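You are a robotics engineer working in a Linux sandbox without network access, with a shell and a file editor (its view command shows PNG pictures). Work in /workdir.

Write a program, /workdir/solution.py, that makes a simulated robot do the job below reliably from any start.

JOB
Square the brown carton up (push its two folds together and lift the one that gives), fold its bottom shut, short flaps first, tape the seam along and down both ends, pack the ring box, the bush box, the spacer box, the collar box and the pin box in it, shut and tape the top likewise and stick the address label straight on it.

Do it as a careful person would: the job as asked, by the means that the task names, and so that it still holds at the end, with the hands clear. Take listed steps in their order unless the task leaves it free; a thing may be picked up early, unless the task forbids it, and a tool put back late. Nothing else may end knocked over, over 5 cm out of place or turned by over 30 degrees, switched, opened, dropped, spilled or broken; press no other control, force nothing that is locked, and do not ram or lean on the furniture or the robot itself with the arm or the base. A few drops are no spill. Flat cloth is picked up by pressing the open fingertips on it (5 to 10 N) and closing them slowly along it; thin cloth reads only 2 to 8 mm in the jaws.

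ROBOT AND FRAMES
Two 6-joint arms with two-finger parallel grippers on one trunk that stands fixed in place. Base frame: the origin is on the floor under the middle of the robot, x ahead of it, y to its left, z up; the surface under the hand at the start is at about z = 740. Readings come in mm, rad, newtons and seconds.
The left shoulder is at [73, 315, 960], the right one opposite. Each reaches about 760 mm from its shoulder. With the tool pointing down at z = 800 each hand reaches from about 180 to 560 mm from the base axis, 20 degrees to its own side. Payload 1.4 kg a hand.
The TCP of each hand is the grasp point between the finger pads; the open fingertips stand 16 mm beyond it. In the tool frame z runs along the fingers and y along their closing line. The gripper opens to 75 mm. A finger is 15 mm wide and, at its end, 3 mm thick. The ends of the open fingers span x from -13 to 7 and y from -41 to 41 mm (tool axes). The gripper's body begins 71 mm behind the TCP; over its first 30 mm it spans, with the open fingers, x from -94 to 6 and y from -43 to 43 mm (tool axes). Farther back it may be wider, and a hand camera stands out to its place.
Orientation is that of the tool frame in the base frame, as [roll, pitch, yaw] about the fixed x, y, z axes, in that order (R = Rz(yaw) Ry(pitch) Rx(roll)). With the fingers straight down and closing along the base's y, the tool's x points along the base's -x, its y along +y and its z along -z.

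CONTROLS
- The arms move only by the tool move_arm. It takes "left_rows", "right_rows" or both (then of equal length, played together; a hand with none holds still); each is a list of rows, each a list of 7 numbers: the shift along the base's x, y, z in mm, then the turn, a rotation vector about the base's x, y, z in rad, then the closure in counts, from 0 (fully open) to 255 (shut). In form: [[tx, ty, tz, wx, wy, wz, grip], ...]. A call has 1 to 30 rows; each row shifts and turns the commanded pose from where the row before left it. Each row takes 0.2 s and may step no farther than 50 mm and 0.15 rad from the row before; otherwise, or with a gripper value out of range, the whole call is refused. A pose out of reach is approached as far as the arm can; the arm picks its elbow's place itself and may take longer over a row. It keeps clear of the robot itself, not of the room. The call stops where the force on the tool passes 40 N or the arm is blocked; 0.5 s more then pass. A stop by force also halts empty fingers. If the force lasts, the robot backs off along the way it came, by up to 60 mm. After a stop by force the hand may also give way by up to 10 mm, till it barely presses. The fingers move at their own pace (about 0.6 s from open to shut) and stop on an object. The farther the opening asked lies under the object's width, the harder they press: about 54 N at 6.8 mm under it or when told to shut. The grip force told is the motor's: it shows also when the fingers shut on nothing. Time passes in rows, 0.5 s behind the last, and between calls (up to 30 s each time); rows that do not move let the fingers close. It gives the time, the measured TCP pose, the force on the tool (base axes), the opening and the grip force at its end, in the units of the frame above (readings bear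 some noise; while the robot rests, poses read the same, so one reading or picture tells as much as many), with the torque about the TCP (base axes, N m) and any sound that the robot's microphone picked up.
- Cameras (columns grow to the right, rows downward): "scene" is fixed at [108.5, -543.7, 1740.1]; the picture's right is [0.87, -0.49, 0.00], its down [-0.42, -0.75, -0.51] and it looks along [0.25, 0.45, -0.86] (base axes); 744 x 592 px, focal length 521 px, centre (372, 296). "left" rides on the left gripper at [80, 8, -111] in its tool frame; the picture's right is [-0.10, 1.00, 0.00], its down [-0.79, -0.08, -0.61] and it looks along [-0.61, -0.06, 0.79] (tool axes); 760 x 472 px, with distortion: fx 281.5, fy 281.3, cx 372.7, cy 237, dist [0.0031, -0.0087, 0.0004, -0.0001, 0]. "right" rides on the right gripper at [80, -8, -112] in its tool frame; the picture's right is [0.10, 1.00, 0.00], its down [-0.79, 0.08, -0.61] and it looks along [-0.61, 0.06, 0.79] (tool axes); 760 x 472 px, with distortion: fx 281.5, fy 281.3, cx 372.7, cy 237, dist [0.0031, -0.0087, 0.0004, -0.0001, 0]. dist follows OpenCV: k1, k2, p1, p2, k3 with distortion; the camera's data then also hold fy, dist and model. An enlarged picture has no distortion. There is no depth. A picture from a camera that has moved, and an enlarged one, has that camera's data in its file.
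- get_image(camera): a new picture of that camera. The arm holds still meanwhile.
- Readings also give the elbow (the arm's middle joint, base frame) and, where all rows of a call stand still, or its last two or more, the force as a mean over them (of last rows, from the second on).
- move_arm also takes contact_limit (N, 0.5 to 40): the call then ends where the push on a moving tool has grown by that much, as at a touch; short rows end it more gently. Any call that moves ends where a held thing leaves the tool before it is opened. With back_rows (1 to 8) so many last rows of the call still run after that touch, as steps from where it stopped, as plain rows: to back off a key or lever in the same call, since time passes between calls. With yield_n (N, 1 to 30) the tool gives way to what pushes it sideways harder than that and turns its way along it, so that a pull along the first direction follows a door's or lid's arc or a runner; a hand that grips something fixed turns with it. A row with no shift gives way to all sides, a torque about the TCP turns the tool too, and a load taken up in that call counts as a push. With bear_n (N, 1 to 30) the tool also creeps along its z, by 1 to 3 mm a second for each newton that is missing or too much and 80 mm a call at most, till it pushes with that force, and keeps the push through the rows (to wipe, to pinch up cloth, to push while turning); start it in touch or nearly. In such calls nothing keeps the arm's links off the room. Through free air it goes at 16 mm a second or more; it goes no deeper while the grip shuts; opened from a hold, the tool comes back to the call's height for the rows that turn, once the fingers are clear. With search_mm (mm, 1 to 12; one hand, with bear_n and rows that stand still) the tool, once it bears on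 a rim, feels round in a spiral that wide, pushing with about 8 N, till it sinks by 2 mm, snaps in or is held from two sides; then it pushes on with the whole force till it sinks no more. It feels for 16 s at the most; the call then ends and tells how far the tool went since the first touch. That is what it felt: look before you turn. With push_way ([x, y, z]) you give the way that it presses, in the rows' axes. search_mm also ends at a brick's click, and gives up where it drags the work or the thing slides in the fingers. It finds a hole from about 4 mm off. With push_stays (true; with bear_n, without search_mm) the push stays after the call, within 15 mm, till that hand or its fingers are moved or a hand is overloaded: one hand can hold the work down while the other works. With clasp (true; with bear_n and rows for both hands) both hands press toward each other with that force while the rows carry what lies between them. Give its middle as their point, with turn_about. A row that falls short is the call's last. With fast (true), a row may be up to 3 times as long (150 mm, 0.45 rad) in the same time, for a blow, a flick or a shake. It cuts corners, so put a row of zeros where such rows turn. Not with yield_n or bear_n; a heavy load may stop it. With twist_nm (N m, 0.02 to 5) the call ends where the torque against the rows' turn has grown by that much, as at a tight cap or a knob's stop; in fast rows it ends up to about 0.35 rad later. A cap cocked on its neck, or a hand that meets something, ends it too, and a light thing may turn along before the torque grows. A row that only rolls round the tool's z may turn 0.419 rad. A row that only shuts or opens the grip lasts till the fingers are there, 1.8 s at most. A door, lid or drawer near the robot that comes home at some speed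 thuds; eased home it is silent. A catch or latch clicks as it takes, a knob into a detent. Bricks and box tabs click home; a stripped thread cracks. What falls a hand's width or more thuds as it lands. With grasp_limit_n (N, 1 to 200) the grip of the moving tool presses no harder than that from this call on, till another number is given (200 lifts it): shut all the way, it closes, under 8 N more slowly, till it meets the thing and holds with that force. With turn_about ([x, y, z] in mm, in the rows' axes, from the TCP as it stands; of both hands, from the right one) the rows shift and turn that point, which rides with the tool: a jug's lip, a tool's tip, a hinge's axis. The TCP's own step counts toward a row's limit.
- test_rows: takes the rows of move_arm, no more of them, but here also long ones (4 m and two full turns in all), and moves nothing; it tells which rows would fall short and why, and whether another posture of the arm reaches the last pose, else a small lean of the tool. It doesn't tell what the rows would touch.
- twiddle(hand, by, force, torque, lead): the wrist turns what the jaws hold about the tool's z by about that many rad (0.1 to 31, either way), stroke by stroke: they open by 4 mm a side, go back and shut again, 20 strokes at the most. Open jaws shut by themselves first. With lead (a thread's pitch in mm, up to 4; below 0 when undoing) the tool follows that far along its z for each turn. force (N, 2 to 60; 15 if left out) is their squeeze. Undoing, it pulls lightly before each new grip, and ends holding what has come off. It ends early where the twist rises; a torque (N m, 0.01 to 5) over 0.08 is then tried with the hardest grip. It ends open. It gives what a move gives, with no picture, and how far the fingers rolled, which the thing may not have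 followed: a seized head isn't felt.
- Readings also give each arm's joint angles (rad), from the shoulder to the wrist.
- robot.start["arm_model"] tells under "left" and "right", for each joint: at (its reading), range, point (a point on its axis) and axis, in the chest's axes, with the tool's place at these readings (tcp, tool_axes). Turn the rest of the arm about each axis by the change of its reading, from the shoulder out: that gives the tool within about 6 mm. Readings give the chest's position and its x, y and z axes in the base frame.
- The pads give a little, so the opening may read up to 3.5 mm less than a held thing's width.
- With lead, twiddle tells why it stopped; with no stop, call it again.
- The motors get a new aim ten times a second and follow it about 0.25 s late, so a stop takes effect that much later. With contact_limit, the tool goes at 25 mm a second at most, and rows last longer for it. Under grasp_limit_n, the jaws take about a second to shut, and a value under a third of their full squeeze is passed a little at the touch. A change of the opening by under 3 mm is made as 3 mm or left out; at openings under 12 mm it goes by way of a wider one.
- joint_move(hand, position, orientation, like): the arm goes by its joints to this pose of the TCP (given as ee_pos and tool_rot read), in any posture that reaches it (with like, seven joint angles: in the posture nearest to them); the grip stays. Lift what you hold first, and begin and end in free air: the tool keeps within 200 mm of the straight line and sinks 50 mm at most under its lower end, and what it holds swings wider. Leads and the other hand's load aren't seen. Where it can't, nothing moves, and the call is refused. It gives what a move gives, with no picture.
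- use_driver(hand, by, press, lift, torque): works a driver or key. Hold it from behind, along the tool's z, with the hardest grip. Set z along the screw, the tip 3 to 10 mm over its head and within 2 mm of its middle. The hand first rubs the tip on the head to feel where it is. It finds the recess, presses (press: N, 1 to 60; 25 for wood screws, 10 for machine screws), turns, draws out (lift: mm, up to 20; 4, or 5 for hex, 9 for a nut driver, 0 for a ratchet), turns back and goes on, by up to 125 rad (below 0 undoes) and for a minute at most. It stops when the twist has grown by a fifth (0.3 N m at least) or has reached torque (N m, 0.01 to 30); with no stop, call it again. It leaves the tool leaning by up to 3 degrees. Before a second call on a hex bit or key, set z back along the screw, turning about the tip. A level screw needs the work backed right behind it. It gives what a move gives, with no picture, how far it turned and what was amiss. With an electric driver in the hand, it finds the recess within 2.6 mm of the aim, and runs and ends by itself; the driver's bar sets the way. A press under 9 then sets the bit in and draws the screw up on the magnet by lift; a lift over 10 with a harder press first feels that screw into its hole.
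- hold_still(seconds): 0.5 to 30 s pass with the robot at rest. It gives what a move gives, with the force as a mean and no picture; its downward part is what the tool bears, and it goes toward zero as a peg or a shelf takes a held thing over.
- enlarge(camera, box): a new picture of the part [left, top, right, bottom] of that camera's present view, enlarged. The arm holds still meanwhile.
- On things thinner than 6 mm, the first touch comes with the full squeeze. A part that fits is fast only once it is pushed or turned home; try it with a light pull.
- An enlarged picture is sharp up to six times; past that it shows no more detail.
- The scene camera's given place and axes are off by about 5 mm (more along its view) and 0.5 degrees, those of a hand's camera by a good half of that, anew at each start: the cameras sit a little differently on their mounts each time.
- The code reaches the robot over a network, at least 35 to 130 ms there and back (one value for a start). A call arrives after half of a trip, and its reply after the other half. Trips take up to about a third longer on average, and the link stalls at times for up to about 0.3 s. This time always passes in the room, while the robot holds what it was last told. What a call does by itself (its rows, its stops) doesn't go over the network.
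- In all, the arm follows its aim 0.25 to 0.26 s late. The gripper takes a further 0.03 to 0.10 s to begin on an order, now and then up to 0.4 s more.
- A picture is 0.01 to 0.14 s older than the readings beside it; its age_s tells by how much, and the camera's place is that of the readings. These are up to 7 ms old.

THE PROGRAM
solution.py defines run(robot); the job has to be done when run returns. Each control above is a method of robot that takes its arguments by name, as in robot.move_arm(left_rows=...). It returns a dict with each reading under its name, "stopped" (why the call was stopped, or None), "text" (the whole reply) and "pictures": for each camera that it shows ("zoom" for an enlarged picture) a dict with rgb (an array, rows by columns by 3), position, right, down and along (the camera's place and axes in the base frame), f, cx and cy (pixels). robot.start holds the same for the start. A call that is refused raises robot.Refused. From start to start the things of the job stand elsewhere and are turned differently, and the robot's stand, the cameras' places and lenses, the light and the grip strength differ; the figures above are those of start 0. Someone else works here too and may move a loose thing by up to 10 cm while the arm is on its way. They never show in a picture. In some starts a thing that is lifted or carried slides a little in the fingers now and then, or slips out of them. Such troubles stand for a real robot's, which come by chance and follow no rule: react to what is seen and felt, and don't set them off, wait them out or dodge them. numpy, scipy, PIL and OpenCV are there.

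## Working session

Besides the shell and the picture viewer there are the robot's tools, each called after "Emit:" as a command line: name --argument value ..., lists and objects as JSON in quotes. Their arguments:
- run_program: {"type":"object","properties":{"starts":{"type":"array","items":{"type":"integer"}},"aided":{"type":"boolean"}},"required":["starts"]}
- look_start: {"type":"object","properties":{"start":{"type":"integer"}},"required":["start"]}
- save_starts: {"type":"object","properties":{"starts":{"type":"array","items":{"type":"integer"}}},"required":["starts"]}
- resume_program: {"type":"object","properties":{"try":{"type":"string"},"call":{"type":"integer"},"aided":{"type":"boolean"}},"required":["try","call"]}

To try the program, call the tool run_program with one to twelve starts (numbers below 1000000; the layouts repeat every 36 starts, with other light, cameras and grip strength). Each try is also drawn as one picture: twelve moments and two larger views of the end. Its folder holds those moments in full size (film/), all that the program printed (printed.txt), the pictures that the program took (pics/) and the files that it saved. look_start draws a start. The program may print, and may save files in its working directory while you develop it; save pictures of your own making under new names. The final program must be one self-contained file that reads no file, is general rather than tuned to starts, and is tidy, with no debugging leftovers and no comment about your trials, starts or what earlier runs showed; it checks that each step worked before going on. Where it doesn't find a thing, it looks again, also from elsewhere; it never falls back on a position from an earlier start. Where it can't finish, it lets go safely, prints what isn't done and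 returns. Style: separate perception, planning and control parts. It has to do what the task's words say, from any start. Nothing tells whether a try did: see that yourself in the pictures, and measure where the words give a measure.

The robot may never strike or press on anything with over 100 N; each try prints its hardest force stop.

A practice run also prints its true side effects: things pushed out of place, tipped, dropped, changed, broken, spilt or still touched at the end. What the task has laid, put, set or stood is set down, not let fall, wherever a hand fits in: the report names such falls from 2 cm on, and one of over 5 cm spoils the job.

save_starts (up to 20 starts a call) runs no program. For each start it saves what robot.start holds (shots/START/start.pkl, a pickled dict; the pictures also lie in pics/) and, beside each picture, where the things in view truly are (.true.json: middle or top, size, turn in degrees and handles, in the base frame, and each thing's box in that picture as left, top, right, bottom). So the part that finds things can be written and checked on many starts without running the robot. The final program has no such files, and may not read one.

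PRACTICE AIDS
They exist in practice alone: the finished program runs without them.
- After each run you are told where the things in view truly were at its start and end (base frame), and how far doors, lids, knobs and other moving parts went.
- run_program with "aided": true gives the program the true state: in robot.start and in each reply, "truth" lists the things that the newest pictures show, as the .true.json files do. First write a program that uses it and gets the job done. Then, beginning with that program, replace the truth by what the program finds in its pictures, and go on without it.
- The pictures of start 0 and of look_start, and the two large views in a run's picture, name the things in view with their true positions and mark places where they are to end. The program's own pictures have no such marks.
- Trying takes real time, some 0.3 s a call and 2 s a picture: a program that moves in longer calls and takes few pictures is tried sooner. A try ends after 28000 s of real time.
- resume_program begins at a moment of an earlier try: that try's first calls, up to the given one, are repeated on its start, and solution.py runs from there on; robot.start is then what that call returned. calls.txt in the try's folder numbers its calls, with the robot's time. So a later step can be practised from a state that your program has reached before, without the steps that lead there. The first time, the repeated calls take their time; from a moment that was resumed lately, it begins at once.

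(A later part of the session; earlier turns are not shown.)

```bash
cd /workdir; cat src/28_world.py src/30_plan.py src/32_carton_plan.py
```

```text
class World:
    """What is known of the things on the table. A thing in a hand or in the carton is not listed."""

    def __init__(self):
        self.clutter = [block(ORIGIN, (170, -900, 700), (1000, 900, 880)), block(ORIGIN, (630, -700, 700), (1000, 700, 1030))]
        self.table = self.label = self.gun = self.flat = self.carton = None
        self.boxes = {}

    def things(self):
        things = {name: [box] for name, box in self.boxes.items()}
        for name, thing, shape in (('feeder', self.label, feeder_solids), ('gun', self.gun, gun_solids),
                                   ('carton', self.flat, flat_solids), ('carton', self.carton, Carton.solids)):
            if thing:
                things[name] = shape(thing)
        return things

    def solids(self, *left_out):
        return STAND + self.clutter + [solid for name, solids in self.things().items() if name not in left_out for solid in solids]

    def fixtures(self):
        """What is never to be moved."""
        return self.solids('gun', 'carton', *BOXES)


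# =============================================================================
# Planning: free space and ways through it
# =============================================================================

Body = namedtuple('Body', 'hand q gap carried')        # carried: solids in the tool frame


def body_points(body):
    return np.vstack([hand_points(body.gap)] + [solid.points(20.0) for solid in body.carried])


def body_solids(body):
    tool = tool_pose(body.hand, body.q)
    return arm_solids(body.hand, body.q, body.gap) + [solid._replace(pose=tool @ solid.pose) for solid in body.carried]


def room_at(hand, q, on_tool, solids):
    """How far the arm is from the solids and the table."""
    points = arm_points(hand, q, on_tool)
    return min(clearance(points, solids), points[:, 2].min() - TABLE)


def margin(hand, poses):
    return min(solve_arm(hand, pose)[1] for pose in poses)


def joint_span(q0, q1):
    """Roughly how far any part of the arm moves between two postures (mm)."""
    return float(np.abs(q1 - q0) @ vec(8, 7, 6, 4, 3.5, 2.5))


def joint_line(q0, q1, step=30.0):
    count = int(joint_span(q0, q1) / step) + 1
    return [q0 + (q1 - q0) * (i + 1) / count for i in range(count)]


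def plan_way(body, goal, solids, wanted=28.0):
    """Postures from the body's to the goal posture that keep clear of the solids, or None."""
    hand, start, on_tool = body.hand, body.q, body_points(body)
    ends = [(q, room_at(hand, q, on_tool, solids) - 2) for q in (start, goal)]

    def free(q):
        needed = min([wanted] + [room + 0.08 * joint_span(q, end) for end, room in ends])
        return room_at(hand, q, on_tool, solids) >= needed

    def passable(q0, q1):
        line = joint_line(q0, q1)
        return all(free(q) for q in line[2::5] + [q for i, q in enumerate(line) if i % 5 != 2])

    if passable(start, goal):
        return [goal]
    dice = np.random.default_rng(0)
    trees = [[(start, [start])], [(goal, [goal])]]
    for attempt in range(900):
        grown, other = trees[attempt % 2], trees[1 - attempt % 2]
        spread = 0.4 + attempt / 150
        q = start + (goal - start) * dice.uniform(-0.1, 1.1) if attempt % 4 < 2 else grown[dice.integers(len(grown))][0]
        q = q + spread * (dice.normal(size=6) * vec(12, 14, 16, 18, 10, 10) - vec(0, 10, 0, 0, 0, 0))
        q = np.clip(q, np.maximum(LIMITS[:, 0] + 8, vec(-80, -25, 35, -90, 0, -120)), LIMITS[:, 1] - 8)
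        near, trail = min(grown, key=lambda node: joint_span(node[0], q))
        if not free(q) or not passable(near, q):
            continue
        grown.append((q, trail + [q]))
        for end, rest in sorted(other, key=lambda node: joint_span(node[0], q))[:2]:
            if passable(q, end):
                way = trail + [q] + rest[::-1]
                return shortened(way[::-1] if attempt % 2 else way, passable)[1:]
    return None


def shortened(way, passable):
    """The way with its corners cut wherever that is passable."""
    for _ in range(2):
        way = [q for a, b in zip(way, way[1:]) for q in (a, (a + b) / 2)] + way[-1:]
        out, i = way[:1], 0
        while i < len(way) - 1:
            i = next(j for j in range(len(way) - 1, i, -1) if j == i + 1 or passable(way[i], way[j]))
            out.append(way[i])
        way = out[::-1]
    return way


class Sweep(namedtuple('Sweep', 'spare points')):
    """The space that a step takes, and the least margin to the arms' limits in it."""

    def __or__(self, other):
        return Sweep(min(self.spare, other.spare), np.vstack([self.points, other.points]))

    def room(self, solids):
        return min(2.5 * self.spare, clearance(self.points, solids))


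def sweep(solids=(), on_tool=None, **poses):
    """The sweep of the solids and of the hands at their poses."""
    on_tool = hand_points(20) if on_tool is None else on_tool
    postures = [(hand, *solve_arm(hand, pose)) for hand, line in poses.items() for pose in line]
    return Sweep(min([spare for *_, spare in postures], default=90),
                 np.vstack([solid.points(22.0) for solid in solids] + [arm_points(hand, q, on_tool) for hand, q, _ in postures]))


def best_of(options, judge, enough):
    """The option (cost, choice) for which judge(choice), up to enough, is most above the cost; and that judgement."""
    best = (-math.inf, None, -math.inf)
    for cost, choice in sorted(options, key=lambda option: option[0]):
        if enough - cost <= best[0]:
            break
        worth = judge(choice)
        best = max(best, (min(worth, enough) - cost, choice, worth), key=lambda option: option[0])
    return best[1:]


def lookout(body, camera, points, facing, solids, distance, shunned=()):
    """A tool pose, quick to get to, from which the hand's camera sees the points; it keeps from the shunned eyes."""
    middle, options = points.mean(axis=0), []
    for azimuth, elevation, scale in product(range(0, 360, 20), (30, 42, 54, 66, 80), (0.8, 1.0, 1.25)):
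        way = rot_z(azimuth) @ vec(cos(elevation), 0, sin(elevation))
        eye, seen = middle + scale * distance * way, None
        for roll in range(0, 360, 30):
            pose = Pose(eye, axes(-way, UP) @ rot_z(roll) @ rot_x(-22))
            q, spare = solve_arm(body.hand, pose @ camera.mount.inverse())
            if spare > 6:
                if seen is None:
                    sight = (eye - points) / np.linalg.norm(eye - points, axis=1, keepdims=True)
                    seen = ramp((sight * facing).sum(axis=1), 0.1, 0.55) * ~hidden(eye, points, solids)
                local = pose.local(points)
                column, row = (camera.f * local[:, :2] / np.maximum(local[:, 2:], 1)).T
                shown = (np.abs(column) < 350) & (row > -225) & (row < np.clip(np.abs(column) - 150, -55, 80))
                cost = joint_span(body.q, q) / 45 + 8 * scale + sum(max(0, 40 - norm(eye - other) / 5) for other in shunned)
                options.append((cost - 100 * (seen * shown).mean(), q))
    on_tool = body_points(body)
    q, room = best_of(options, lambda q: 5 * room_at(body.hand, q, on_tool, solids), 200)
    if room < 50:
        raise Trouble('the %s hand finds no place to look from' % body.hand)
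    return tool_pose(body.hand, q)


# =============================================================================
# Planning: how the hands work the carton
# =============================================================================

# ----------------------------------------------------------------------------- squaring it up

def drag_pose(hand, flat, height):
    """A fingertip over the flat carton."""
    return flat @ placed((0, 70 if hand == 'left' else -200, height), rot_y(-12) @ DOWN, TIP)


def drag_path(flat, goal, solids):
    """Frames through which the flat carton slides to its goal with most room from the solids."""
    def path_by(detour):
        via = flat.toward(goal, 0.5)
        via = Pose(via.p + (*detour[:2], 0), flat.toward(goal, detour[2]).R)
        return [a.toward(b, share) for a, b in ((flat, via), (via, goal)) for share in (0.25, 0.5, 0.75, 1)]

    def room(detour):
        return clearance(points_of([flat_solids(frame)[0] for frame in path_by(detour)], 20.0), solids)

    detours = product((0, -25, 25), (0, -25, -50), (0.5, 0.1, 0.9))
    return path_by(best_of([(math.hypot(x, y) / 20 + abs(share - 0.5), (x, y, share)) for x, y, share in detours], room, 20)[0])


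def stop_pose(flat, y, z=-1.0):
    """The left fingertips on the table, as a stop for the left fold."""
    return flat @ placed((0, y, z), rot_x(-48) @ DOWN, (0, 3, 16))


def straddle_pose(flat, angle, gap, y=0.0, z=-1.0):
    """The right fingers astride the right fold, when the end walls are raised by angle."""
    lean = np.interp(angle, (8, 25, 80, 135), (25, 40, 38, 22))
    fold = vec(0, -LENGTH / 2 - WIDTH * cos(angle), 2 * CARD + WIDTH * sin(angle))
    return flat @ placed(fold + (0, y + gap * cos(lean), z), rot_x(lean) @ DOWN, (0, gap / 2, 16))


def squaring_sweep(flat):
    return sweep(flat_solids(flat) + raised(flat, 135).solids(),
                 left=[stop_pose(flat, 106), stop_pose(flat, 160), stop_pose(flat, 210, 10)],
                 right=[straddle_pose(flat, angle, 20) for angle in (2, 30, 90, 135)])


# ----------------------------------------------------------------------------- moving it

CLASP_GAP = 64.0
STAND_SPOT, TIP_SPOT, SLIDE_SPOT = (0, 35), (-32, 0), (0, 15)       # where the fingertips press on the end walls


def clasp_pose(hand, spot, pitch, slant):
    """Both fingertips on an end wall at spot (x, z), in the carton's frame.

    The fingers slant toward the way that pitch names; with a slant above 0 their flat side faces the wall."""
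    side = SIDE[hand]
    along = vec(cos(pitch), 0, -sin(pitch))
    fingers = cos(slant) * vec(0, -side, 0) + sin(slant) * along
    return placed((spot[0], side * (LENGTH / 2 + 3), spot[1]), axes(fingers, -along), (5 if slant > 0 else -8, 0, 16))


def off_wall(hand, clasp, distance):
    return clasp.shifted(0, SIDE[hand] * distance, 0)


def clasp_line(hand, clasp, path):
    away = off_wall(hand, clasp, 28)
    return [path[0] @ away, path[-1] @ away] + [frame @ clasp for frame in path]


def best_clasp(hand, carton, path, spot, solids):
    """The clasp that has most room all along the carton's path, and that room."""
    own, on_tool = carton.at(ORIGIN).solids(), hand_points(CLASP_GAP)
    options = []
    for pitch, slant in product(range(-180, 180, 10), (-25, -15, 20, 30, 40, 48)):
        clasp = clasp_pose(hand, spot, pitch, slant)
        line = clasp_line(hand, clasp, path)
        if margin(hand, line[:2]) > -5:
            options.append((abs(slant - 25) / 10 - min(margin(hand, line), 20), clasp))

    def room(clasp):
        postures = [solve_arm(hand, pose) for pose in clasp_line(hand, clasp, path)]
        return min([clearance(clasp.at(PALM), own)] + [min(3 * spare, room_at(hand, q, on_tool, solids)) for q, spare in postures])

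    return best_of(options, lambda clasp: 2 * room(clasp), 40) if options else (None, -math.inf)


def slide_path(carton, place):
    return [carton.pose.toward(carton.moved(place).pose, share) for share in np.linspace(0, 1, 5)]


def tumble_path(carton, place):
    """A quarter turn forward about the carton's length, just clear of the table."""
    path = [carton.moved(carton.place + (place - carton.place) * angle / 90, angle).pose for angle in np.linspace(0, 90, 10)]
    return path[:1] + [frame.shifted(0, 0, 13) for frame in path] + path[-1:]


def carry_sweep(carton, path, spot, solids):
    out = sweep([solid for frame in path[::2] + path[-1:] for solid in carton.at(frame).solids()])
    for hand in SIDE:
        clasp, _ = best_clasp(hand, carton, path, spot, solids)
        if clasp is None:
            return out._replace(spare=-90)
        out |= sweep(on_tool=hand_points(CLASP_GAP), **{hand: clasp_line(hand, clasp, path)})
    return out


# ----------------------------------------------------------------------------- its flaps

def short_pose(hand, rim, angle, out=0.0, aside=0.0):
    """The shut fingertips on the outside of the short flap at the hand's own end."""
    side, lean = SIDE[hand], np.interp(angle, (-75, 0, 110, 172), (72, 55, 42, 2))
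    radius, off = np.interp(angle, (-90, 0, 90, 120, 160), (70, 62, 54, 54, 62)), 4.5 + out
    point = (aside, side * (LENGTH / 2 - radius * sin(angle) + off * cos(angle)), radius * cos(angle) + off * sin(angle))
    R = rot_y(-np.interp(angle, (-75, 0, 100), (0, 18, 0))) @ axes((0, -side * sin(lean), -cos(lean)), (0, side, 0))
    return rim @ placed(point, R, (np.interp(angle, (0, 90, 150), (-6, 3, 6)), 0, 16))


def spread_pose(hand, rim, angle, inside=0.0, radius=None):
    """The shut fingertips on the inside of that flap, which leans outward by angle."""
    side, lean, off = SIDE[hand], np.interp(angle, (0, 130), (22, 38)), 3 + inside
    radius = radius or np.interp(angle, (0, 40), (72, 64))
    point = (0, side * (LENGTH / 2 + radius * sin(angle) - off * cos(angle)), radius * cos(angle) + off * sin(angle))
    return rim @ placed(point, axes((0, -side * sin(lean), -cos(lean)), (0, side, 0)), (3, 0, 16))


def long_pose(hand, rim, angle, out=0.0):
    """The shut fingertips on the outside of a long flap: the left hand's is the far one, the right hand's the near one."""
    side, radius = SIDE[hand], 68.0
    off = 4.5 + out + (np.interp(angle, (0, 40), (11, 0)) if hand == 'left' else 2)
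    lean = np.interp(angle, (0, 40), (12, 0)) if hand == 'left' else np.interp(angle, (0, 90), (25, 0))
    point = (side * (WIDTH / 2 - radius * sin(angle) + off * cos(angle)), side * 16, CARD + radius * cos(angle) + off * sin(angle))
    return rim @ placed(point, axes(rot_y(-lean) @ vec(0, -side * sin(50), -cos(50)), (0, side, 0)), (3, 0, 16))


def folding_sweep(carton, first=0.0):
    rim = carton.rim
    return sweep(carton.solids(), **{hand: [short_pose(hand, rim, first, 25), long_pose(hand, rim, 0, 22)]
                                     + [short_pose(hand, rim, angle) for angle in (0, 60, 120, 177)]
                                     + [long_pose(hand, rim, angle) for angle in (40, 95)] for hand in SIDE})


def spreading_sweep(carton):
    rim = carton.rim
    return sweep(carton.bent(left=-130, right=-130).solids(),
                 **{hand: [spread_pose(hand, rim, 0, 35, 115)] + [spread_pose(hand, rim, angle) for angle in (0, 70, 130)]
                    for hand in SIDE})


# ----------------------------------------------------------------------------- tape and label

TAPE_GRASP = Pose(vec(45, 0, 0), rot_z(180) @ DOWN)       # the right hand in the gun's frame, to tape ...
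CARRY_GRASP = Pose(vec(10, 0, 0), DOWN)                   # ... and to lay the gun somewhere else
TAB, WALL = 54.0, LENGTH / 2 + 2.7 + ROLLER_RADIUS        # the roller's way down an end wall, and its u there
START_LEAN, END_LEAN = -15.0, 62.0
ROLLER_WAY = ((-200, -25, -20), (-WALL, -TAB, START_LEAN), (-WALL, 18, START_LEAN), (0, 12, 0), (113, 12, 30),
              (142, 17, 50), (146, -14, END_LEAN), (WALL, -TAB, END_LEAN), (190, -10, 58), (200, 60, 45))


def gun_over(seam, u, z, lean):
    """The gun with its roller at (u, z) in the seam's frame and its handle leaning toward +u."""
    x, y = vec(-sin(lean), 0, -cos(lean)), vec(-cos(lean), 0, sin(lean))
    return seam @ placed((u, 0, z), np.column_stack([x, y, np.cross(x, y)]), ROLLER)


def roof_pose(seam, u, z):
    """The open left hand astride the seam."""
    return seam @ placed((u, 0, z), axes((-sin(48), 0, -cos(48)), (1, 0, 0)), (3, 0, 16))


def best_prop(seam, solids):
    """Where the left fingertips can press on the carton with most room from the solids, and that room."""
    on_tool = hand_points(10)
    options = [(lean / 4 + abs(w) / 10, placed(seam.at(u, w, 0), rot_z(yaw) @ rot_y(-lean) @ DOWN @ rot_z(roll), TIP))
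               for u, w, yaw, lean, roll in product((-30, 0, 30), (-30, 0, 30), (-45, -30, -15), (28, 36, 44), (-80, -50, 0))]

    def room(pose):
        q, spare = solve_arm('left', pose)
        return min(2 * spare, clearance(arm_points('left', q, on_tool), solids)) if spare > 0 else spare

    return best_of(options, room, 50)


def taping_sweep(carton):
    seam, on_tool = carton.seam, body_points(Body('right', None, 20, gun_solids(TAPE_GRASP.inverse())))
    return (sweep(carton.solids(), hand_points(72), left=[roof_pose(seam, 0, z) for z in (0, 90)])
            | sweep(on_tool=on_tool, right=[gun_over(seam, *place) @ TAPE_GRASP for place in ROLLER_WAY]))


def label_frame(carton):
    """Where the label goes: on the near flap, beside the tape."""
    return carton.seam @ Pose(vec(0, 42, 0), rot_z(180))


def pinch_pose(label, x, z, pitch):
    """The left fingertips, one above the other, at the label's free end."""
    return label @ placed((x, 0, z), axes((cos(pitch), 0, -sin(pitch)), (0, 1, 0)), TIP)


def dab_pose(label, x, z, lean=35.0):
    """The right fingertips over the label."""
    return label @ placed((x, 0, z), axes((-sin(lean), 0, -cos(lean)), (1, 0, 0)), TIP)


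def labelling_sweep(carton):
    label = label_frame(carton)
    return sweep(carton.solids(), left=[pinch_pose(label, *place) for place in ((-42, 70, 20), (-42, 8, 28), (-130, 40, 28))],
                 right=[dab_pose(label, x, z) for x, z in ((100, 60), (42, 0), (-38, 0), (-38, 25))])
```

```bash
cd /workdir; cat src/34_table_plan.py src/40_ctrl.py
```

```text
# =============================================================================
# Planning: grasps, and where on the table everything happens
# =============================================================================

Grasp = namedtuple('Grasp', 'hand hold width gap')      # hold: the tool in the thing's frame
HOVER = 55.0
SLOTS = {'ring box': (0, 76, 0), 'bush box': (0, 76, 40), 'spacer box': (31, 2, 0),
         'collar box': (-28, 2, 0), 'pin box': (0, 6, 32)}        # across, along and height over the carton's floor


def hand_for(pose):
    return 'left' if pose.p[1] > -80 else 'right'


def box_grasps(box, tilted=False):
    """Ways (cost, grasp) to take a box from above."""
    options = []
    for turn, lean, roll, shift in product((0, 180, 90, 270), (0, 12, -12, 25, -25, 40, -40),
                                           (0, 12, -12, 22, -22) if tilted else (0,), (0, 12, -12)):
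        length, width = 2 * box.half[[1, 0] if turn % 180 else [0, 1]]
        if width < 68:
            R = rot_z(turn) @ rot_x(roll) @ rot_y(lean) @ DOWN
            hold = Pose(rot_z(turn) @ vec(shift, 0, box.half[2] - 3 - abs(lean) / 10), R)
            for play in {min(play, FULL_GAP - width) for play in (22, 14)}:
                cost = abs(lean) / 6 + abs(roll) / 2.5 + abs(shift) / 6 + (22 - play) / 2 + 8 * (width > length)
                options.append((cost, Grasp(hand_for(box.pose), hold, width, width + play)))
    return options


def grasp_room(grasp, pose, solids):
    """The room that the hand has as it comes down on a thing at pose."""
    tool = pose @ grasp.hold
    line = [tool.backed(distance) for distance in (0, 25, HOVER)]
    spare = margin(grasp.hand, line + [tool.shifted(0, 0, 30)])
    if spare < 0:
        return 2.5 * spare - 20
    taken = sweep(on_tool=hand_points(grasp.gap), **{grasp.hand: line})
    return min(2.5 * spare, clearance(taken.points, solids), 4 * (taken.points[:, 2].min() - TABLE))


def packing_way(name, box, grasp, carton, turn):
    """The box's frames from beside the carton, over the spread short flap, to its slot."""
    across, along, height = SLOTS[name]
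    side, top = SIDE[grasp.hand], height + 2 * box.half[2] - (DEPTH - 2 * CARD) + 2
    tops = ((0, side * 225, 98), (0, side * 150, 95), (0.3 * across, along, 58), (0.4 * across, along, max(18, top + 40)),
            (across, along, min(top + 45, max(-10, top + 20))), (across, along, top))
    return [carton.rim @ Pose(vec(x, y, z - box.half[2]), rot_z(turn)) for x, y, z in tops]


def best_packing(name, box, carton, solids):
    """The grasp and the box's way into the carton, or None."""
    walls = carton.solids()

    def room(choice):
        grasp, turn = choice
        line = [frame @ grasp.hold for frame in packing_way(name, box, grasp, carton, turn)]
        spare = margin(grasp.hand, line)
        if spare < 0:
            return 2.5 * spare - 20
        taken = sweep(on_tool=hand_points(grasp.width + 4), **{grasp.hand: line})
        return min(taken.room(solids), 3 * clearance(taken.points, walls) + 6, 1.5 * grasp_room(grasp, box.pose, solids + walls))

    options = [(cost, (grasp, turn)) for cost, grasp in box_grasps(box) for turn in (90, -90) if abs(grasp.hold.R[1, 1]) > 0.9]
    (grasp, turn), worth = best_of(options, room, 18)
    return (grasp, packing_way(name, box, grasp, carton, turn)) if worth > 0 else None


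def best_parking(box, table, solids, busy):
    """A grasp of the box and a place for it on the table that is out of the way of the busy points."""
    hand = hand_for(box.pose)
    grasp, worth = best_of(box_grasps(box, True), lambda grasp: 2 * grasp_room(grasp, box.pose, solids), 24)
    if worth < -16:
        raise Trouble('no way to grasp the box')
    level = Pose(grasp.hold.p, axes(grasp.hold.R[:, 2] * np.abs(np.rint(grasp.hold.R[:, 0])) - UP * abs(grasp.hold.R[2, 2]), grasp.hold.R[:, 0]))
    grasp_then = grasp._replace(hold=level, gap=grasp.width + 12)
    shoulder, options = vec(60, 300 * SIDE[hand]), []
    for x, y in product(range(200, 600, 14), range(230, 680, 14)):
        middle = vec(x, SIDE[hand] * y, box.pose.p[2])
        if on_table(table, middle) > 35 and clearance(middle[None], solids) > 25 and np.linalg.norm(busy - middle, axis=1).min() > 35:
            cost = norm(middle - box.pose.p) / 200 + abs(norm(middle[:2] - shoulder) - 330) / 50
            options += [(cost + abs(wrap(yaw - box.pose.yaw)) / 100, flat_pose(*middle[:2], yaw, middle[2])) for yaw in range(0, 360, 30)]

    def room(pose):
        there = box._replace(pose=pose)
        points = there.points()
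        least = min(on_table(table, points).min() + 5, there.distance(busy).min() - 5, clearance(points, solids))
        if least < 0:
            return least - 20
        return min(least, grasp_room(grasp_then, pose, solids), max(grasp_room(other, pose, solids) for other in upright_grasps(there)))

    pose, worth = best_of(options, room, 22) if options else (None, -1)
    if worth < 0:
        raise Trouble('no free place for the box')
    return grasp, pose @ level


def upright_grasps(box):
    return [grasp for cost, grasp in box_grasps(box) if cost < 0.6]


def gun_grasp(hold):
    return Grasp('right', hold, 20.0, 50.0)


def gun_sweep(gun):
    return sweep(gun_solids(gun), hand_points(50), right=[(gun @ hold).backed(height) for hold in (TAPE_GRASP, CARRY_GRASP)
                                                           for height in (0, HOVER + 15)])


def best_gun_rest(world, busy):
    """Where the gun can lie out of the way such that the hand can take it either way."""
    fixtures, boxes = world.fixtures(), list(world.boxes.values())
    options = [(abs(x - 340) / 60 + abs(y + 380) / 80 + abs(yaw + 82) / 10, flat_pose(x, y, yaw, TABLE + GUN_HEIGHT))
               for x, y, yaw in product(range(230, 460, 20), range(-460, -290, 20), range(-110, -49, 10))]

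    def room(gun):
        solids = gun_solids(gun)
        least = min(on_table(world.table, gun.at(np.array([(60, 0, 0), GUN_ROLL, (150, -20, 0)]))).min() - 15, clearance(busy, solids))
        if least < 0:
            return least - 20
        taken = gun_sweep(gun)
        return min(least, taken.room(fixtures), 25) - 2 * (clearance(taken.points, boxes) < 20)

    gun, worth = best_of(options, room, 25)
    if worth < -5:
        raise Trouble('no free place for the tape gun')
    return gun


def best_place(world, wanted, spans, carton, *works):
    """The place (x, y, yaw) near the wanted one where the carton stands on the table and each work(place) has room."""
    fixtures = world.fixtures()

    def room(place):
        low = points_of(carton.moved(place).solids(), 1e3)
        least = on_table(world.table, place + 0.8 * (low[low[:, 2] < TABLE + 5] - place)).min()
        for work in works:
            least = min(least, work(place).room(fixtures)) if least > -10 else least
        return least

    return best_of([(norm(np.multiply(step, (1, 1, 4))) / 12, np.add(wanted, step)) for step in product(*spans)], room, 22)[0]


class Layout:
    """Where each step is done with the carton, and the space that the steps take."""

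    def __init__(self, world):
        near = (range(-80, 61, 20), range(-75, 26, 25), (0,))
        turned = (range(-80, 41, 20), range(-50, 26, 25), range(-16, 9, 8))
        fixtures, lying = world.fixtures(), raised(ORIGIN, 90)
        standing = lying.moved(lying.place, 90)
        closed = standing.bent(**SHUT_FLAPS)
        tipped = closed.moved(closed.place, 90)
        upright = tipped.moved(tipped.place, 90).inverted()
        full = upright.bent(**SHUT_FLAPS)
        taken = []

        def carried(carton, start, make_path, spot):
            return lambda place: carry_sweep(carton.moved(start), make_path(carton.moved(start), place), spot, fixtures)

        def choose(wanted, spans, carton, *works):
            place = best_place(world, wanted, spans, carton, *works)
            taken.extend(work(place) for work in works)
            return place

        def packing(place):
            return spreading_sweep(upright.moved(place)) | folding_sweep(upright.moved(place), -75)

        self.squaring = choose((410, 15, 0), near, lying, lambda place: squaring_sweep(flat_pose(*place)),
                               lambda place: sweep([flat_solids(frame)[0] for frame in drag_path(world.flat, flat_pose(*place), fixtures)[3:]]))
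        self.folding = choose((400, 0, 0), near, standing, lambda place: folding_sweep(standing.moved(place)),
                              carried(lying, self.squaring, tumble_path, STAND_SPOT))
        self.bottom = choose((460, -58, 32), turned, closed, lambda place: taping_sweep(closed.moved(place)),
                             carried(closed, self.folding, slide_path, SLIDE_SPOT))
        self.tipping = choose((420, 0, 0), (near[0], near[1], (0, 12, 24)), tipped, carried(closed, self.bottom, tumble_path, TIP_SPOT))
        self.packing = choose((390, 0, 0), near, upright, packing, carried(tipped, self.tipping, tumble_path, TIP_SPOT))
        self.top = choose((460, -58, 32), turned, full, lambda place: taping_sweep(full.moved(place)),
                          carried(full, self.packing, slide_path, SLIDE_SPOT))
        self.taken = taken
        taken.append(sweep([flat_solids(frame)[0] for frame in drag_path(world.flat, flat_pose(*self.squaring), fixtures)]))
        points = np.vstack([step.points for step in taken])
        points = points[points[:, 2] < TABLE + 90]
        self.busy = points[np.unique(np.rint(points / 12), axis=0, return_index=True)[1]]
        self.gun_rest = best_gun_rest(world, self.busy)

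# =============================================================================
# Control: soft arms with friction
# =============================================================================

JOINT_READINGS = [0, 1, 3, 4, 5, 6]
JOINT_STIFFNESS = vec(80, 80, 80, 10, 10, 10)             # N m per rad
JOINT_DRAG = vec(0.33, 0.27, 0.35, 0.50, 0.72, 0.75)      # degrees that friction holds a joint back ...
DRAG_BY_LOAD = vec(0.09, 0.095, 0.09, 0.33, 0.33, 0.33)   # ... and more for each N m that it bears
JOINT_SAG = vec(0.05, -0.08, -0.28, 0.1, 0, 0)
JOINT_FLEX = vec(0.05, 0.055, 0.03, 0.21, 0.3, 0.3)       # degrees for each N m that the readings do not show
BACKLASH = vec(0.18, 0.05, 0.05, 0.04, 0.11, 0.06)
LINK_WEIGHTS = ((11.8, (0, 0, 132)), (9.8, (130, 0, 50)), (4.4, (70, 0, 40)), (3.9, (30, 0, 0)), (7.4, (-40, 0, -80)))
ROW_TIME, ROW_SHIFT, ROW_TURN, CALL_ROWS = 0.2, 48.0, 8.3, 30
OPEN, SHUT, FULL_GAP = 0, 255, 75.0


def closure(gap):
    return int(round(np.clip(SHUT * (1 - gap / FULL_GAP), OPEN, SHUT)))


def wrench(pose, force, tool_point):
    """Force and torque about the TCP for a force that the tool exerts at one of its points."""
    return np.r_[force, np.cross(pose.R @ np.asarray(tool_point, float), force) / 1000]


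def weight_torques(hand, q):
    """What the arm's own weight asks of the shoulder, elbow and wrist."""
    links = arm_links(hand, q)
    way = links[0].R[:, 0] * cos(q[1]) + links[0].R[:, 2] * sin(q[1])
    torques = np.zeros(6)
    for j in range(3):
        torques[j + 1] = -sum(weight * (link.at(middle) - links[j].p) @ way
                              for link, (weight, middle) in list(zip(links, LINK_WEIGHTS))[j:]) / 1000
    return torques


class Arm:
    """One arm's state: where it is wanted, what was sent and what it reads."""

    def __init__(self, hand, reply):
        self.hand = hand
        self.fault = np.zeros(12)       # true less read: joint angles, the camera's place and its turn
        self.lead = np.zeros(6)         # added to the command to overcome friction
        self.torque = np.zeros(6)       # what the joints are asked to exert on the world
        self.load = None                # weight and its middle (tool frame) of what is carried
        self.carried = []               # its shape (tool frame)
        self.grip = OPEN
        self.take(reply)
        self.forget_command()

    def take(self, reply):
        self.read = np.degrees(np.array(reply[self.hand + '_joint angles'])[JOINT_READINGS])
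        self.opening = float(reply[self.hand + '_finger_gap'])
        self.force = np.array(reply[self.hand + '_force'], float)

    def forget_command(self):
        """Take the arm's present place as its command, as after a stop."""
        self.lead, self.torque = np.zeros(6), np.zeros(6)
        self.aim = self.pose
        self.sent, self.homed = tool_pose(self.hand, self.read), False

    def bend(self, q):
        return -JOINT_FLEX * (weight_torques(self.hand, q) + self.torque) - BACKLASH * np.clip(self.lead / 0.3, -1, 1)

    @property
    def q(self):
        return self.read + self.fault[:6] + self.bend(self.read)

    @property
    def pose(self):
        return tool_pose(self.hand, self.q)

    @property
    def body(self):
        return Body(self.hand, solve_arm(self.hand, self.aim)[0], self.opening, self.carried)

    @property
    def miss(self):
        """Joint angles still missing to the aim."""
        return solve_arm(self.hand, self.aim)[0] - self.q

    def drag(self, q):
        return JOINT_DRAG + DRAG_BY_LOAD * np.abs(weight_torques(self.hand, q) + self.torque)

    def command(self, q):
        q = q - self.fault[:6] - self.bend(q) + JOINT_SAG + self.lead + np.degrees(self.torque / JOINT_STIFFNESS)
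        return tool_pose(self.hand, np.clip(q, LIMITS[:, 0] + 0.3, LIMITS[:, 1] - 0.3))

    def commands(self, path, push):
        """Poses to send so that the tool truly follows path while exerting push(pose)."""
        before = solve_arm(self.hand, self.aim)[0]
        before -= np.clip(self.miss, -0.6, 0.6)
        torque, out = self.torque, []
        for i, pose in enumerate(path):
            q = solve_arm(self.hand, pose)[0]
            asked = push(pose) if push else np.zeros(6)
            if self.load:
                asked = asked + wrench(pose, self.load[0] * UP, self.load[1])
            share = min(1.0, (i + 1) / min(3, len(path)))
            self.torque = torque + share * (jacobian(self.hand, q).T @ asked - torque)
            drag = 0.95 * self.drag(q)
            self.lead = np.clip(self.lead + 5 * (q - before), -drag, drag)
            out.append(self.command(q))
            before = q
        self.aim = path[-1]
        return out

    def nudges(self):
        """Poses to send that ease each joint up to its aim."""
        q, miss = solve_arm(self.hand, self.aim)[0], self.miss
        drag, way = self.drag(q), np.sign(miss)
        short = way * self.lead > 0.7 * drag
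        lead = np.where(short, self.lead + 0.9 * miss, 0.85 * drag * way)
        lead = np.clip(np.where(np.abs(miss) > 0.15, lead, self.lead), -3.5, 3.5)
        start, out = self.lead, []
        for share in (0.55, 0.8, 0.93, 1.0):
            self.lead = start + share * (lead - start)
            out.append(self.command(q))
        return out


def timed(routes, speed, turn_speed):
    """Sample the hands' routes (equally many waypoints each) once a row, easing in and out."""
    count = len(next(iter(routes.values())))
    spans = []
    for i in range(count - 1):
        gaps = [route[i].gap(route[i + 1]) for route in routes.values()]
        spans.append(max(1e-6, max(max(d / speed, a / turn_speed) for d, a in gaps)))
    marks = np.r_[0, np.cumsum(spans)]
    rows = int(math.ceil(marks[-1] / ROW_TIME + 1.2))
    weights = np.ones(rows)
    weights[0], weights[-1] = 0.6, 0.3
    if rows > 3:
        weights[-2] = 0.7
    places = np.interp(np.cumsum(weights) / weights.sum() * marks[-1], marks, np.arange(count))
    paths = {}
    for hand, route in routes.items():
        index = np.minimum(places.astype(int), count - 2)
        paths[hand] = [route[i].toward(route[i + 1], s - i) for i, s in zip(index, places)]
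    return paths


class Rig:
    """Both arms and the cameras."""

    def __init__(self, robot):
        self.robot = robot
        self.arms = {hand: Arm(hand, robot.start) for hand in SIDE}
        self.stopped, self.heard = None, ''

    def __getitem__(self, hand):
        return self.arms[hand]

    def call(self, name, **arguments):
        reply = getattr(self.robot, name)(**arguments)
        if 'left_joint angles' in reply:
            for arm in self.arms.values():
                arm.take(reply)
        text = reply.get('text') or ''
        self.heard += ''.join(line for line in text.split('\n') if line.startswith('heard'))
        self.stopped = reply.get('stopped') or ('out of reach' if 'out of reach' in text else None)
        return reply

    def send(self, commands, **options):
        """Play the commanded poses; too long steps are split. False if the robot stopped early."""
        rows, self.heard = {hand: [] for hand in commands}, ''
        for step in zip(*commands.values()):
            gaps = [self[hand].sent.gap(pose) for hand, pose in zip(commands, step)]
            parts = max(1, int(math.ceil(max(max(d / ROW_SHIFT, a / ROW_TURN) for d, a in gaps))))
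            for hand, pose in zip(commands, step):
                arm = self[hand]
                row = np.r_[pose.p - arm.sent.p, to_rotvec(pose.R @ arm.sent.R.T)] / parts
                rows[hand] += [[float(v) for v in row] + [int(arm.grip)]] * parts
                arm.sent = pose
        total = len(next(iter(rows.values())))
        for first in range(0, total, CALL_ROWS):
            self.call('move_arm', **{hand + '_rows': part[first:first + CALL_ROWS] for hand, part in rows.items()},
                      **options)
            if self.stopped:
                for hand in commands:
                    self[hand].forget_command()
                return False
        return True

    def move(self, speed=150.0, turn=32.0, push=None, rest=0, **routes):
        """Move along straight lines through the given waypoints, hands in step."""
        routes = {hand: [route] if isinstance(route, Pose) else list(route) for hand, route in routes.items()}
        longest = max(len(route) for route in routes.values())
        routes = {hand: [self[hand].aim] + route + route[-1:] * (longest - len(route))
                  for hand, route in routes.items()}
        paths = timed(routes, speed, turn)
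        return self.send({hand: self[hand].commands(path + path[-1:] * rest, (push or {}).get(hand))
                          for hand, path in paths.items()})

    def swing(self, speed=210.0, turn=42.0, **ways):
        """Move through the given postures along straight lines in joint space."""
        routes = {}
        for hand, way in ways.items():
            way = np.array([self[hand].body.q] + list(way))
            marks = np.cumsum([0] + [joint_span(a, b) + 1e-6 for a, b in zip(way, way[1:])])
            places = np.linspace(0, marks[-1], 41)[1:]
            postures = np.column_stack([np.interp(places, marks, angles) for angles in way.T])
            routes[hand] = [tool_pose(hand, q) for q in postures]
        return self.move(speed, turn, **routes)

    def settle(self, *hands, within=1.5, tries=2):
        """Nudge free hands until they read where they are wanted."""
        for _ in range(tries):
            gaps = {hand: self[hand].aim.gap(self[hand].pose) for hand in hands}
            commands = {hand: self[hand].nudges() for hand, (distance, angle) in gaps.items()
                        if distance > within or angle > within / 2}
            if not commands or not self.send(commands):
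                break

    def jaws(self, rows=1, limit=None, **gaps):
        """Set the openings (mm) while the arms stand still."""
        for hand, gap in gaps.items():
            self[hand].grip = closure(gap)
        options = {} if limit is None else {'grasp_limit_n': limit}
        return self.send({hand: [self[hand].sent] * rows for hand in gaps}, **options)

    def look(self, *hands):
        """The views of the hands' cameras once the arms have come to rest."""
        self.send({hand: [self[hand].sent] for hand in hands})
        views = []
        for hand in hands:
            arm = self[hand]
            picture = self.call('get_image', camera=hand)['pictures'][hand]
            view = View(hand, picture, arm.read, arm.bend(arm.read), arm.opening)
            view.pose = camera_pose(view, arm.fault)
            views.append(view)
        return views

    def home(self, hand):
        """Make a small move by the joints, after which the robot's command is known exactly."""
        arm = self[hand]
        q = np.clip(arm.read - vec(0, 0, 0, 2, 0, 0), LIMITS[:, 0] + 5, LIMITS[:, 1] - 5)
        sent = tool_pose(hand, q)
        try:
            self.call('joint_move', hand=hand, position=[float(v) for v in sent.p],
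                      orientation=[float(v) for v in Rotation.from_matrix(sent.R).as_euler('xyz')],
                      like=[float(v) for v in np.radians(np.insert(q, 2, 0.0))])
        except self.robot.Refused:
            return
        arm.forget_command()
        if not self.stopped:
            arm.sent, arm.homed = sent, True
```

```bash
cd /workdir; cat src/50_moves.py src/60_job.py; cat dev/dev.py dev/build.py dev/surv.py dev/worlds.py dev/t24.py dev/t25.py dev/e11.py dev/lib.py
```

```text
# =============================================================================
# Control: moves that know the room
# =============================================================================

def pressing(force, tool_point=TIP):
    return lambda pose: wrench(pose, force, tool_point)


class Mover:
    """Moves the arms among the things on the table."""

    def __init__(self, rig, world):
        self.rig, self.world = rig, world

    def around(self, hand, *left_out):
        """What a hand has to keep clear of."""
        return self.world.solids(*left_out) + body_solids(self.rig[OTHER[hand]].body)

    def travel(self, **goals):
        """Take free hands to their goals by ways that touch nothing."""
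        rig = self.rig
        postures = {hand: solve_arm(hand, goal)[0] for hand, goal in goals.items()}
        ways = {hand: plan_way(rig[hand].body, q, self.around(hand)) for hand, q in postures.items()}
        if len(ways) == 2 and all(ways.values()) and self.keep_apart(ways):
            return self.check(rig.swing(**ways))
        for count, hand in enumerate(sorted(ways, key=lambda hand: ways[hand] is None)):
            way = plan_way(rig[hand].body, postures[hand], self.around(hand)) if count else ways[hand]
            way = way or plan_way(rig[hand].body, postures[hand], self.around(hand), 10.0)
            if not way:
                raise Trouble('no free way for the %s hand' % hand)
            self.check(rig.swing(**{hand: way}))

    def keep_apart(self, ways):
        """Whether the arms stay apart if they go their ways at once."""
        lines = {}
        for hand, way in ways.items():
            body = self.rig[hand].body
            lines[hand] = [body._replace(q=q) for a, b in zip([body.q] + way, way) for q in joint_line(a, b)]
        on_tool = body_points(lines['left'][0])
        for share in np.linspace(0, 0.999, 14):
            left, right = (lines[hand][int(share * len(lines[hand]))] for hand in SIDE)
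            if clearance(arm_points('left', left.q, on_tool), body_solids(right)) < 35:
                return False
        return True

    def move(self, *arguments, **routes):
        self.check(self.rig.move(*arguments, **routes))

    def check(self, went_through):
        if not went_through:
            raise Stopped(self.rig.stopped)

    def carry(self, path, spot, squeeze=9.0):
        """Clasp the carton's end walls between the hands and take it along the path."""
        rig, carton = self.rig, self.world.carton
        clasps = {}
        for hand in SIDE:
            clasps[hand], room = best_clasp(hand, carton, path, spot, self.world.solids('carton'))
            if room < -3:
                raise Trouble('the %s hand cannot clasp the carton' % hand)

        def both(*frames, off=0.0):
            return {hand: [frame @ off_wall(hand, clasp, off) for frame in frames] for hand, clasp in clasps.items()}

        def squeezing(hand):
            inward = clasps[hand].R.T @ vec(0, -SIDE[hand] * squeeze, 0)
            return lambda pose: wrench(pose, pose.R @ inward + 0.6 * UP, TIP)

        push = {hand: squeezing(hand) for hand in SIDE}
        rig.jaws(left=CLASP_GAP, right=CLASP_GAP)
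        self.travel(**{hand: poses[0] for hand, poses in both(path[0], off=28).items()})
        self.move(60, **both(path[0], off=7))
        rig.settle(*SIDE)
        self.move(30, push=push, rest=2, **both(path[0]))
        self.move(85, 25, push=push, **both(*path[1:-1]))
        self.move(35, 20, push=push, **both(path[-1]))
        self.world.carton = carton.at(path[-1])
        self.move(30, rest=1, **both(path[-1], off=3))
        self.move(80, **both(path[-1], off=28))


# =============================================================================
# The job, step by step
# =============================================================================

TAPE_GRASP = Pose(vec(45, 0, 0), rot_z(180) @ DOWN)       # the right hand in the gun's frame
TAB, WALL = 54.0, LENGTH / 2 + 2.7 + ROLLER_RADIUS        # the roller's way down an end wall, and its u there
START_LEAN, END_LEAN = -15.0, 62.0


class Taper:
    """Runs the tape gun over the carton: up the right end, along the seam and down the left end."""

    def __init__(self, mover, grasp):
        self.mover, self.rig, self.grasp = mover, mover.rig, grasp
        self.seam = mover.world.carton.seam
        self.prop, self.weight = None, 0.0      # the left hand's pose on the carton and its push

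    @property
    def roller(self):
        return self.seam.local((self.rig['right'].pose @ self.grasp.inverse()).at(ROLLER))

    def hand(self, u, z, lean):
        return gun_over(self.seam, u, z, lean) @ self.grasp

    def roll(self, *places, push=(0, 0), speed=35, rest=0):
        """Move the roller through places (u, z, lean), pushing along u and z. Gives what was heard."""
        routes = {'right': [self.hand(*place) for place in places]}
        pushes = {'right': pressing(self.seam.R @ vec(push[0], 0, push[1]), self.grasp.inverse().at(ROLLER))}
        if self.prop:
            routes['left'] = self.prop
            pushes['left'] = pressing(self.seam.R @ vec(-0.4 * push[0], 0, -self.weight))
        self.mover.move(speed, push=pushes, rest=rest, **routes)
        return self.rig.heard

    def anchor(self, axis, expected):
        """Shift the seam's frame to where the roller feels the carton."""
        self.seam = self.seam.shifted(self.seam.R[:, axis] * (self.roller[axis] - expected))

# ---------------- dev only
import pickle, base64, os, sys
np.set_printoptions(precision=1, suppress=True, linewidth=200)
KNOWN={6:([0.14,0.95,-0.28,-0.25,-0.52,-1.55],[-0.34,0.66,0.22,-0.6,0,-3.18]),13:([0.49,0.29,-0.11,1.12,0.37,1.68],[-0.87,0,0.13,1.19,-1.94,-1.8])}
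def plain(o):
    if isinstance(o,Pose): return ('POSE',o.p,o.R)
    if isinstance(o,(Block,Drum)): return [plain(v) for v in o]
    if isinstance(o,dict): return {k:plain(v) for k,v in o.items()}
    if isinstance(o,list): return [plain(v) for v in o]
    return o
def unplain(o):
    if isinstance(o,tuple) and len(o)==3 and isinstance(o[0],str) and o[0]=='POSE': return Pose(o[1],o[2])
    if isinstance(o,dict): return {k:unplain(v) for k,v in o.items()}
    if isinstance(o,list): return [unplain(v) for v in o]
    return o
class Dev(Rig):
    def __init__(s,robot,start=None,say=False):
        Rig.__init__(s,robot); s.n=0; s.T={}; s.log={}; s.mem={}; s.say=say; s.t=0; s.calls=[]
        s.scene={k:v for k,v in (robot.start.get('pictures') or {}).get('scene',{}).items() if k!='rgb'}
        if RESUME:
            st=unplain(pickle.loads(base64.b64decode(RESUME)))
            for h in SIDE:
                s[h].__dict__.update(st['arms'][h])
            s.n=st['n']; s.T=st['T']; s.mem=st['mem']; s.scene=st['scene']
            for h in SIDE: s[h].carried=[(Block if len(c)==2 else Drum)(*c) for c in s[h].carried]
        elif start in KNOWN:
            for h,o in zip(SIDE,KNOWN[start]): s[h].fault=np.r_[o,np.zeros(6)]; s[h].forget_command()
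        for t in robot.start.get('truth') or []: s.T[t['name']]=t
    def call(s,name,**a):
        r=Rig.call(s,name,**a); s.n+=1; s.t=r.get('time_s',s.t)
        for t in r.get('truth') or []: s.T[t['name']]=t
        s.calls.append((s.n,name,{k:v for k,v in r.items() if k!='pictures'}))
        for l in (r.get('text') or '').split('\n'):
            if 'out of reach' in l or 'sound' in l.lower() or 'heard' in l or 'microphone' in l: print('  !!',s.n,l[:200])
        if r.get('stopped'): print('  !! stopped',s.n,r['stopped'])
        return r
    def mark(s,what=''):
        s.log[s.n]=pickle.dumps(plain(dict(arms={h:dict(s[h].__dict__) for h in SIDE},n=s.n,T=s.T,mem=s.mem,scene=s.scene)))
        if what: print('== mark',s.n,what,'t',s.t)
    def save(s): s.mark(); pickle.dump((s.log,s.calls),open('log.pkl','wb'))
    def send(s,commands,**o):
        ok=Rig.send(s,commands,**o); s.mark()
        if s.say:
            for h in commands:
                a=s[h]; print(s.n,h[0].upper(),a.pose.p,'e',a.pose.p-a.aim.p,'dq',-a.miss,'g%.0f'%a.opening)
        return ok
    def move(s,speed=150.0,turn=32.0,push=None,rest=0,**routes):
        for h,r in routes.items():
            for p in ([r] if isinstance(r,Pose) else r):
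                q,m=solve_arm(h,p)
                if m<1: print('  !! reach',h,p.p,q,round(m,1)); break
        return Rig.move(s,speed,turn,push,rest,**routes)
    def look(s,*hands):
        n=s.n; V=Rig.look(s,*hands)
        for v in V: s.mem.setdefault('views',[]).append((v.hand,v.read,s[v.hand].lead.copy()))
        s.mark(); return V
    def shot(s,cam='scene'):
        r=s.call('get_image',camera=cam)['pictures'][cam]; s.mark(); return r
    def zoom(s,X,rr):
        p=s.scene; d=np.array(X,float)-p['position']; z=d@p['along']; u=p['cx']+p['f']*(d@p['right'])/z; v=p['cy']+p['f']*(d@p['down'])/z; h=rr*p['f']/z
        W,H=744,592
        r=s.call('enlarge',camera='scene',box=[int(max(0,u-h*W/H)),int(max(0,v-h)),int(min(W,u+h*W/H)),int(min(H,v+h))])['pictures']['zoom']; s.mark(); return r
    def see(s,X,rr=260):
        s.T={k:v for k,v in s.T.items() if 'now' not in v}; s.zoom(X,rr); s.angles()
    def angles(s):
        c=s.T.get('brown carton',{})
        short=lambda k: ''.join(w[0] for w in k.split()[2:4])
        print('   #%d'%s.n,' '.join('%s=%.0f'%(short(k),t['now']) for k,t in sorted(s.T.items(),key=lambda a:a[0].split()[3:4]+a[0].split()[2:3]) if 'now' in t),c.get('centre'),c.get('size'),c.get('yaw'),c.get('tilt'))
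def guarded(f):
    def run(robot):
        import traceback
        g=Dev(robot,START)
        try: f(g)
        except Exception: traceback.print_exc(file=sys.stdout)
        g.save()
    return run
def tipzoom(g,h,w=110): 
    g.call('enlarge',camera=h,box=[372-w,200-int(w*.62),372+w,200+int(w*.62)]); g.mark()
def force(*F): return lambda pose: np.r_[vec(*F),0,0,0]

def gun_pose(g):
    t=g.T['red tape gun']; return flat_pose(*t['centre'][:2],t['yaw'],t['centre'][2])@Pose(vec(-93,-17.5,0),np.eye(3))
def look_pose(at,frm,h='left',roll=0):
    d=unit(vec(*at)-vec(*frm)); R=axes(d,-UP if abs(d[2])<0.95 else vec(-1,0,0))@rot_z(roll)@rot_y(17)
    return placed(frm,R,(80,0,-111))
def flat_frame(g):
    t=g.T['brown carton']; return flat_pose(t['centre'][0],t['centre'][1],t['yaw']+90)
def opened(g): return max([abs(t['now']-(180 if 'back' in k else 0)) for k,t in g.T.items() if 'wall' in k] or [0])
class TW:
    """world from truth"""
    def __init__(s,g,carton=None): s.g=g; s.carton=carton; s.held=set()
    def things(s):
        g=s.g; S={}
        for k,t in g.T.items():
            if k.endswith('box'): S[k]=[Block(flat_pose(*t['centre'][:2],t['yaw'],t['centre'][2]),vec(*t['size'])/2)]
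        if 'red tape gun' in g.T: S['gun']=gun_solids(gun_pose(g))
        if 'address label' in g.T and 'feeder' not in g.mem:
            t=g.T['address label']; g.mem['feeder']=flat_pose(*t['centre'][:2],t['yaw']+90)
        if 'feeder' in g.mem: S['feeder']=[block(g.mem['feeder'],(-57,-60,0),(90,60,76))]
        if s.carton: S['carton']=s.carton.solids()
        return S
    def solids(s,*out): return STAND+[x for k,v in s.things().items() if k not in out and k not in s.held for x in v]
def true_carton(g,upper,lower,sgn):
    t=g.T['brown carton']; Y=flat_pose(*t['centre'][:2],t['yaw']+90)
    return Carton(Y@Pose(vec(87*sgn,0,0),np.eye(3)),upper,lower).rested()
import sys,glob,pickle,base64
# build.py exp.py start [run call]
exp=sys.argv[1]; start=int(sys.argv[2]); res=''
if len(sys.argv)>3:
    d=glob.glob('/workdir/runs/%s*'%sys.argv[3]); d=[x for x in d if x.endswith('start%d'%start)] or d
    log,_=pickle.load(open(d[0]+'/log.pkl','rb')); res=base64.b64encode(log[int(sys.argv[4])]).decode(); print(d[0])
src=''.join(open(f).read() for f in sorted(glob.glob('/workdir/src/*.py')))
src+='\nSTART=%d\nRESUME=%r\n'%(start,res)+open('/workdir/dev/dev.py').read()
for e in exp.split(','): src+=open('/workdir/dev/%s.py'%e).read()
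open('/workdir/solution.py','w').write(src); compile(src,'solution.py','exec')
exec(open('/workdir/dev/lib.py').read())
import json,time
from PIL import Image
def loadpic(f):
    p=json.load(open(f[:-4]+'.json')); p['rgb']=np.array(Image.open(f).convert('RGB')); return p
def survey(run):
    log,calls=pickle.load(open(run+'/log.pkl','rb')); st=unplain(pickle.loads(log[max(log)]))
    fs=sorted(f for f in glob.glob(run+'/pics/*.png') if '/000_' not in f); V=[]
    for (h,read,lead),f in zip(st['mem']['views'],fs):
        assert h in f
        v=View(h,loadpic(f),read,-BACKLASH*np.clip(lead/0.3,-1,1)-weight_torques(h,read)*JOINT_FLEX,75); v.lead=lead; v.file=f; V.append(v)
    return V
TRUTH=pickle.load(open('/workdir/dev/truth.pkl','rb'))

def calibrated(s,runs='06[0-9]'):
    run=sorted(glob.glob('/workdir/runs/%s_start%d'%(runs,s)))[-1]; V=survey(run); f=run+'/cal.pkl'
    if not os.path.exists(f):
        faults,pts=calibrate(V); pickle.dump((faults,pts,[tuple(v.pose) for v in V]),open(f,'wb'))
    faults,pts,P=pickle.load(open(f,'rb'))
    for v,p in zip(V,P): v.pose=Pose(*p)
    return V,faults,pts

GUN={0:(451,-323,-11),3:(422,-331,-9),4:(491,-278,1),6:(484,-373,-3),7:(503,-326,15),8:(375,-278,1),12:(499,-273,5),13:(399,-273,5),16:(421,-307,-8),17:(499,-323,5),19:(522,-284,12)}
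for _s,_t in TRUTH['red tape gun'].items(): GUN[_s]=(*_t['centre'][:2],_t['yaw'])
HAVE=sorted({int(f.split('start')[1].split('/')[0]) for f in glob.glob('/workdir/runs/06*/pics/05*_left.png')})

def ready(s):
    V,faults,pts=calibrated(s)
    for h in SIDE:
        W=[v for v in V if v.hand==h]; u=table_tint(W)
        for v in W: balance(v,u)
    for i,v in enumerate(V): o=V[i^1]; v.arms=arm_solids(o.hand,o.read+faults[o.hand][:6],75)
    return V,faults,pts
def tpose(n,s,dyaw=0): t=TRUTH[n][s]; return flat_pose(*t['centre'][:2],t['yaw']+dyaw,t['centre'][2]),vec(*t['size'])
exec(open('/workdir/dev/surv.py').read())
def world_of(s):
    R=unplain(pickle.load(open('/workdir/view/found%d.pkl'%s,'rb'))); T,H=pickle.load(open('/workdir/view/relief%d.pkl'%s,'rb')); W=World()
    W.table=Block(*unplain(T)); W.clutter=[Relief(vec(100,-760,TABLE),8.0,H)]; W.label,W.gun,W.flat=R['F'],R['G'],R['K']
    W.boxes={n:Block(R[n],vec(*BOXES[n][1])/2) for n in BOXES if R[n]}; return W
exec(open('/workdir/dev/worlds.py').read())
for s in map(int,sys.argv[1:]):
    W=world_of(s); t=time.time(); L=Layout(W); F=W.fixtures()
    print(s,'edge %.0f'%W.table.pose.at(-450,0,0)[0],*['%d,%d,%d'%tuple(p) for p in (L.squaring,L.folding,L.bottom,L.tipping,L.packing,L.top)],'gun',L.gun_rest.p[:2].astype(int),int(L.gun_rest.yaw),'%.0fs'%(time.time()-t))
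    print('    ',' '.join('%s %d/%d'%(k,v.spare,clearance(v.points,F)) for k,v in zip('sq drag fold stand tape slide tip pack right tape slide'.split(),L.taken)),flush=True)
exec(open('/workdir/dev/worlds.py').read())
standing=raised(ORIGIN,90).moved(vec(0,0,0),90); closed=standing.bent(**SHUT_FLAPS); upright=closed.moved(closed.place,180).inverted()
for x,y in ((350,0),(400,0),(350,-50),(350,50),(400,-50),(400,50)):
    rim=upright.moved(vec(x,y,0)).rim; h='left'; print(x,y,end=': ')
    for n,p in [('s-75,25',short_pose(h,rim,-75,25))]+[('s%d'%a,short_pose(h,rim,a)) for a in (-75,-60,-30,0,60,120,177)]+[('sp in',spread_pose(h,rim,0,35,115))]+[('sp%d'%a,spread_pose(h,rim,a)) for a in (0,70,130)]+[('l%d'%a,long_pose(h,rim,a)) for a in (0,40,95)]:
        q,m=solve_arm(h,p); print(n,'%.0f'%m,q.astype(int) if m<12 else '',end=';')
    print()
SURVEY=[(35,7,84,76,86,-18),(30,-14,129,9,114,-64),(21,-10,103,49,81,-11),(10,5,135,-35,75,100),(-7,18,82,74,122,98),(2,11,72,75,91,2),(2,-2,100,80,90,-2),(4,23,70,78,58,-77),
(-8,33,59,71,83,-58),(-20,2,130,-15,55,-100),(-45,20,68,74,75,-97),(-46,6,100,70,45,-64),(-29,11,76,73,85,-14),(-38,3,96,78,90,-20),(-39,-16,125,27,43,41)]
class Unknown:
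    def solids(s,*a): return STAND+[block(ORIGIN,(170,-900,700),(1000,900,880)),block(ORIGIN,(630,-700,700),(1000,700,1030))]
@guarded
def run(g):
    M=Mover(g,Unknown())
    for h in SIDE: g.home(h)
    for a,b in zip(SURVEY,SURVEY[::-1]):
        M.travel(left=tool_pose('left',vec(*a)),right=tool_pose('right',vec(*b))); g.look(*SIDE)
import glob
for _f in sorted(glob.glob('/workdir/src/*.py')): exec(compile(open(_f).read(),_f,'exec'))
START=None;RESUME=''
exec(open('/workdir/dev/dev.py').read())
```

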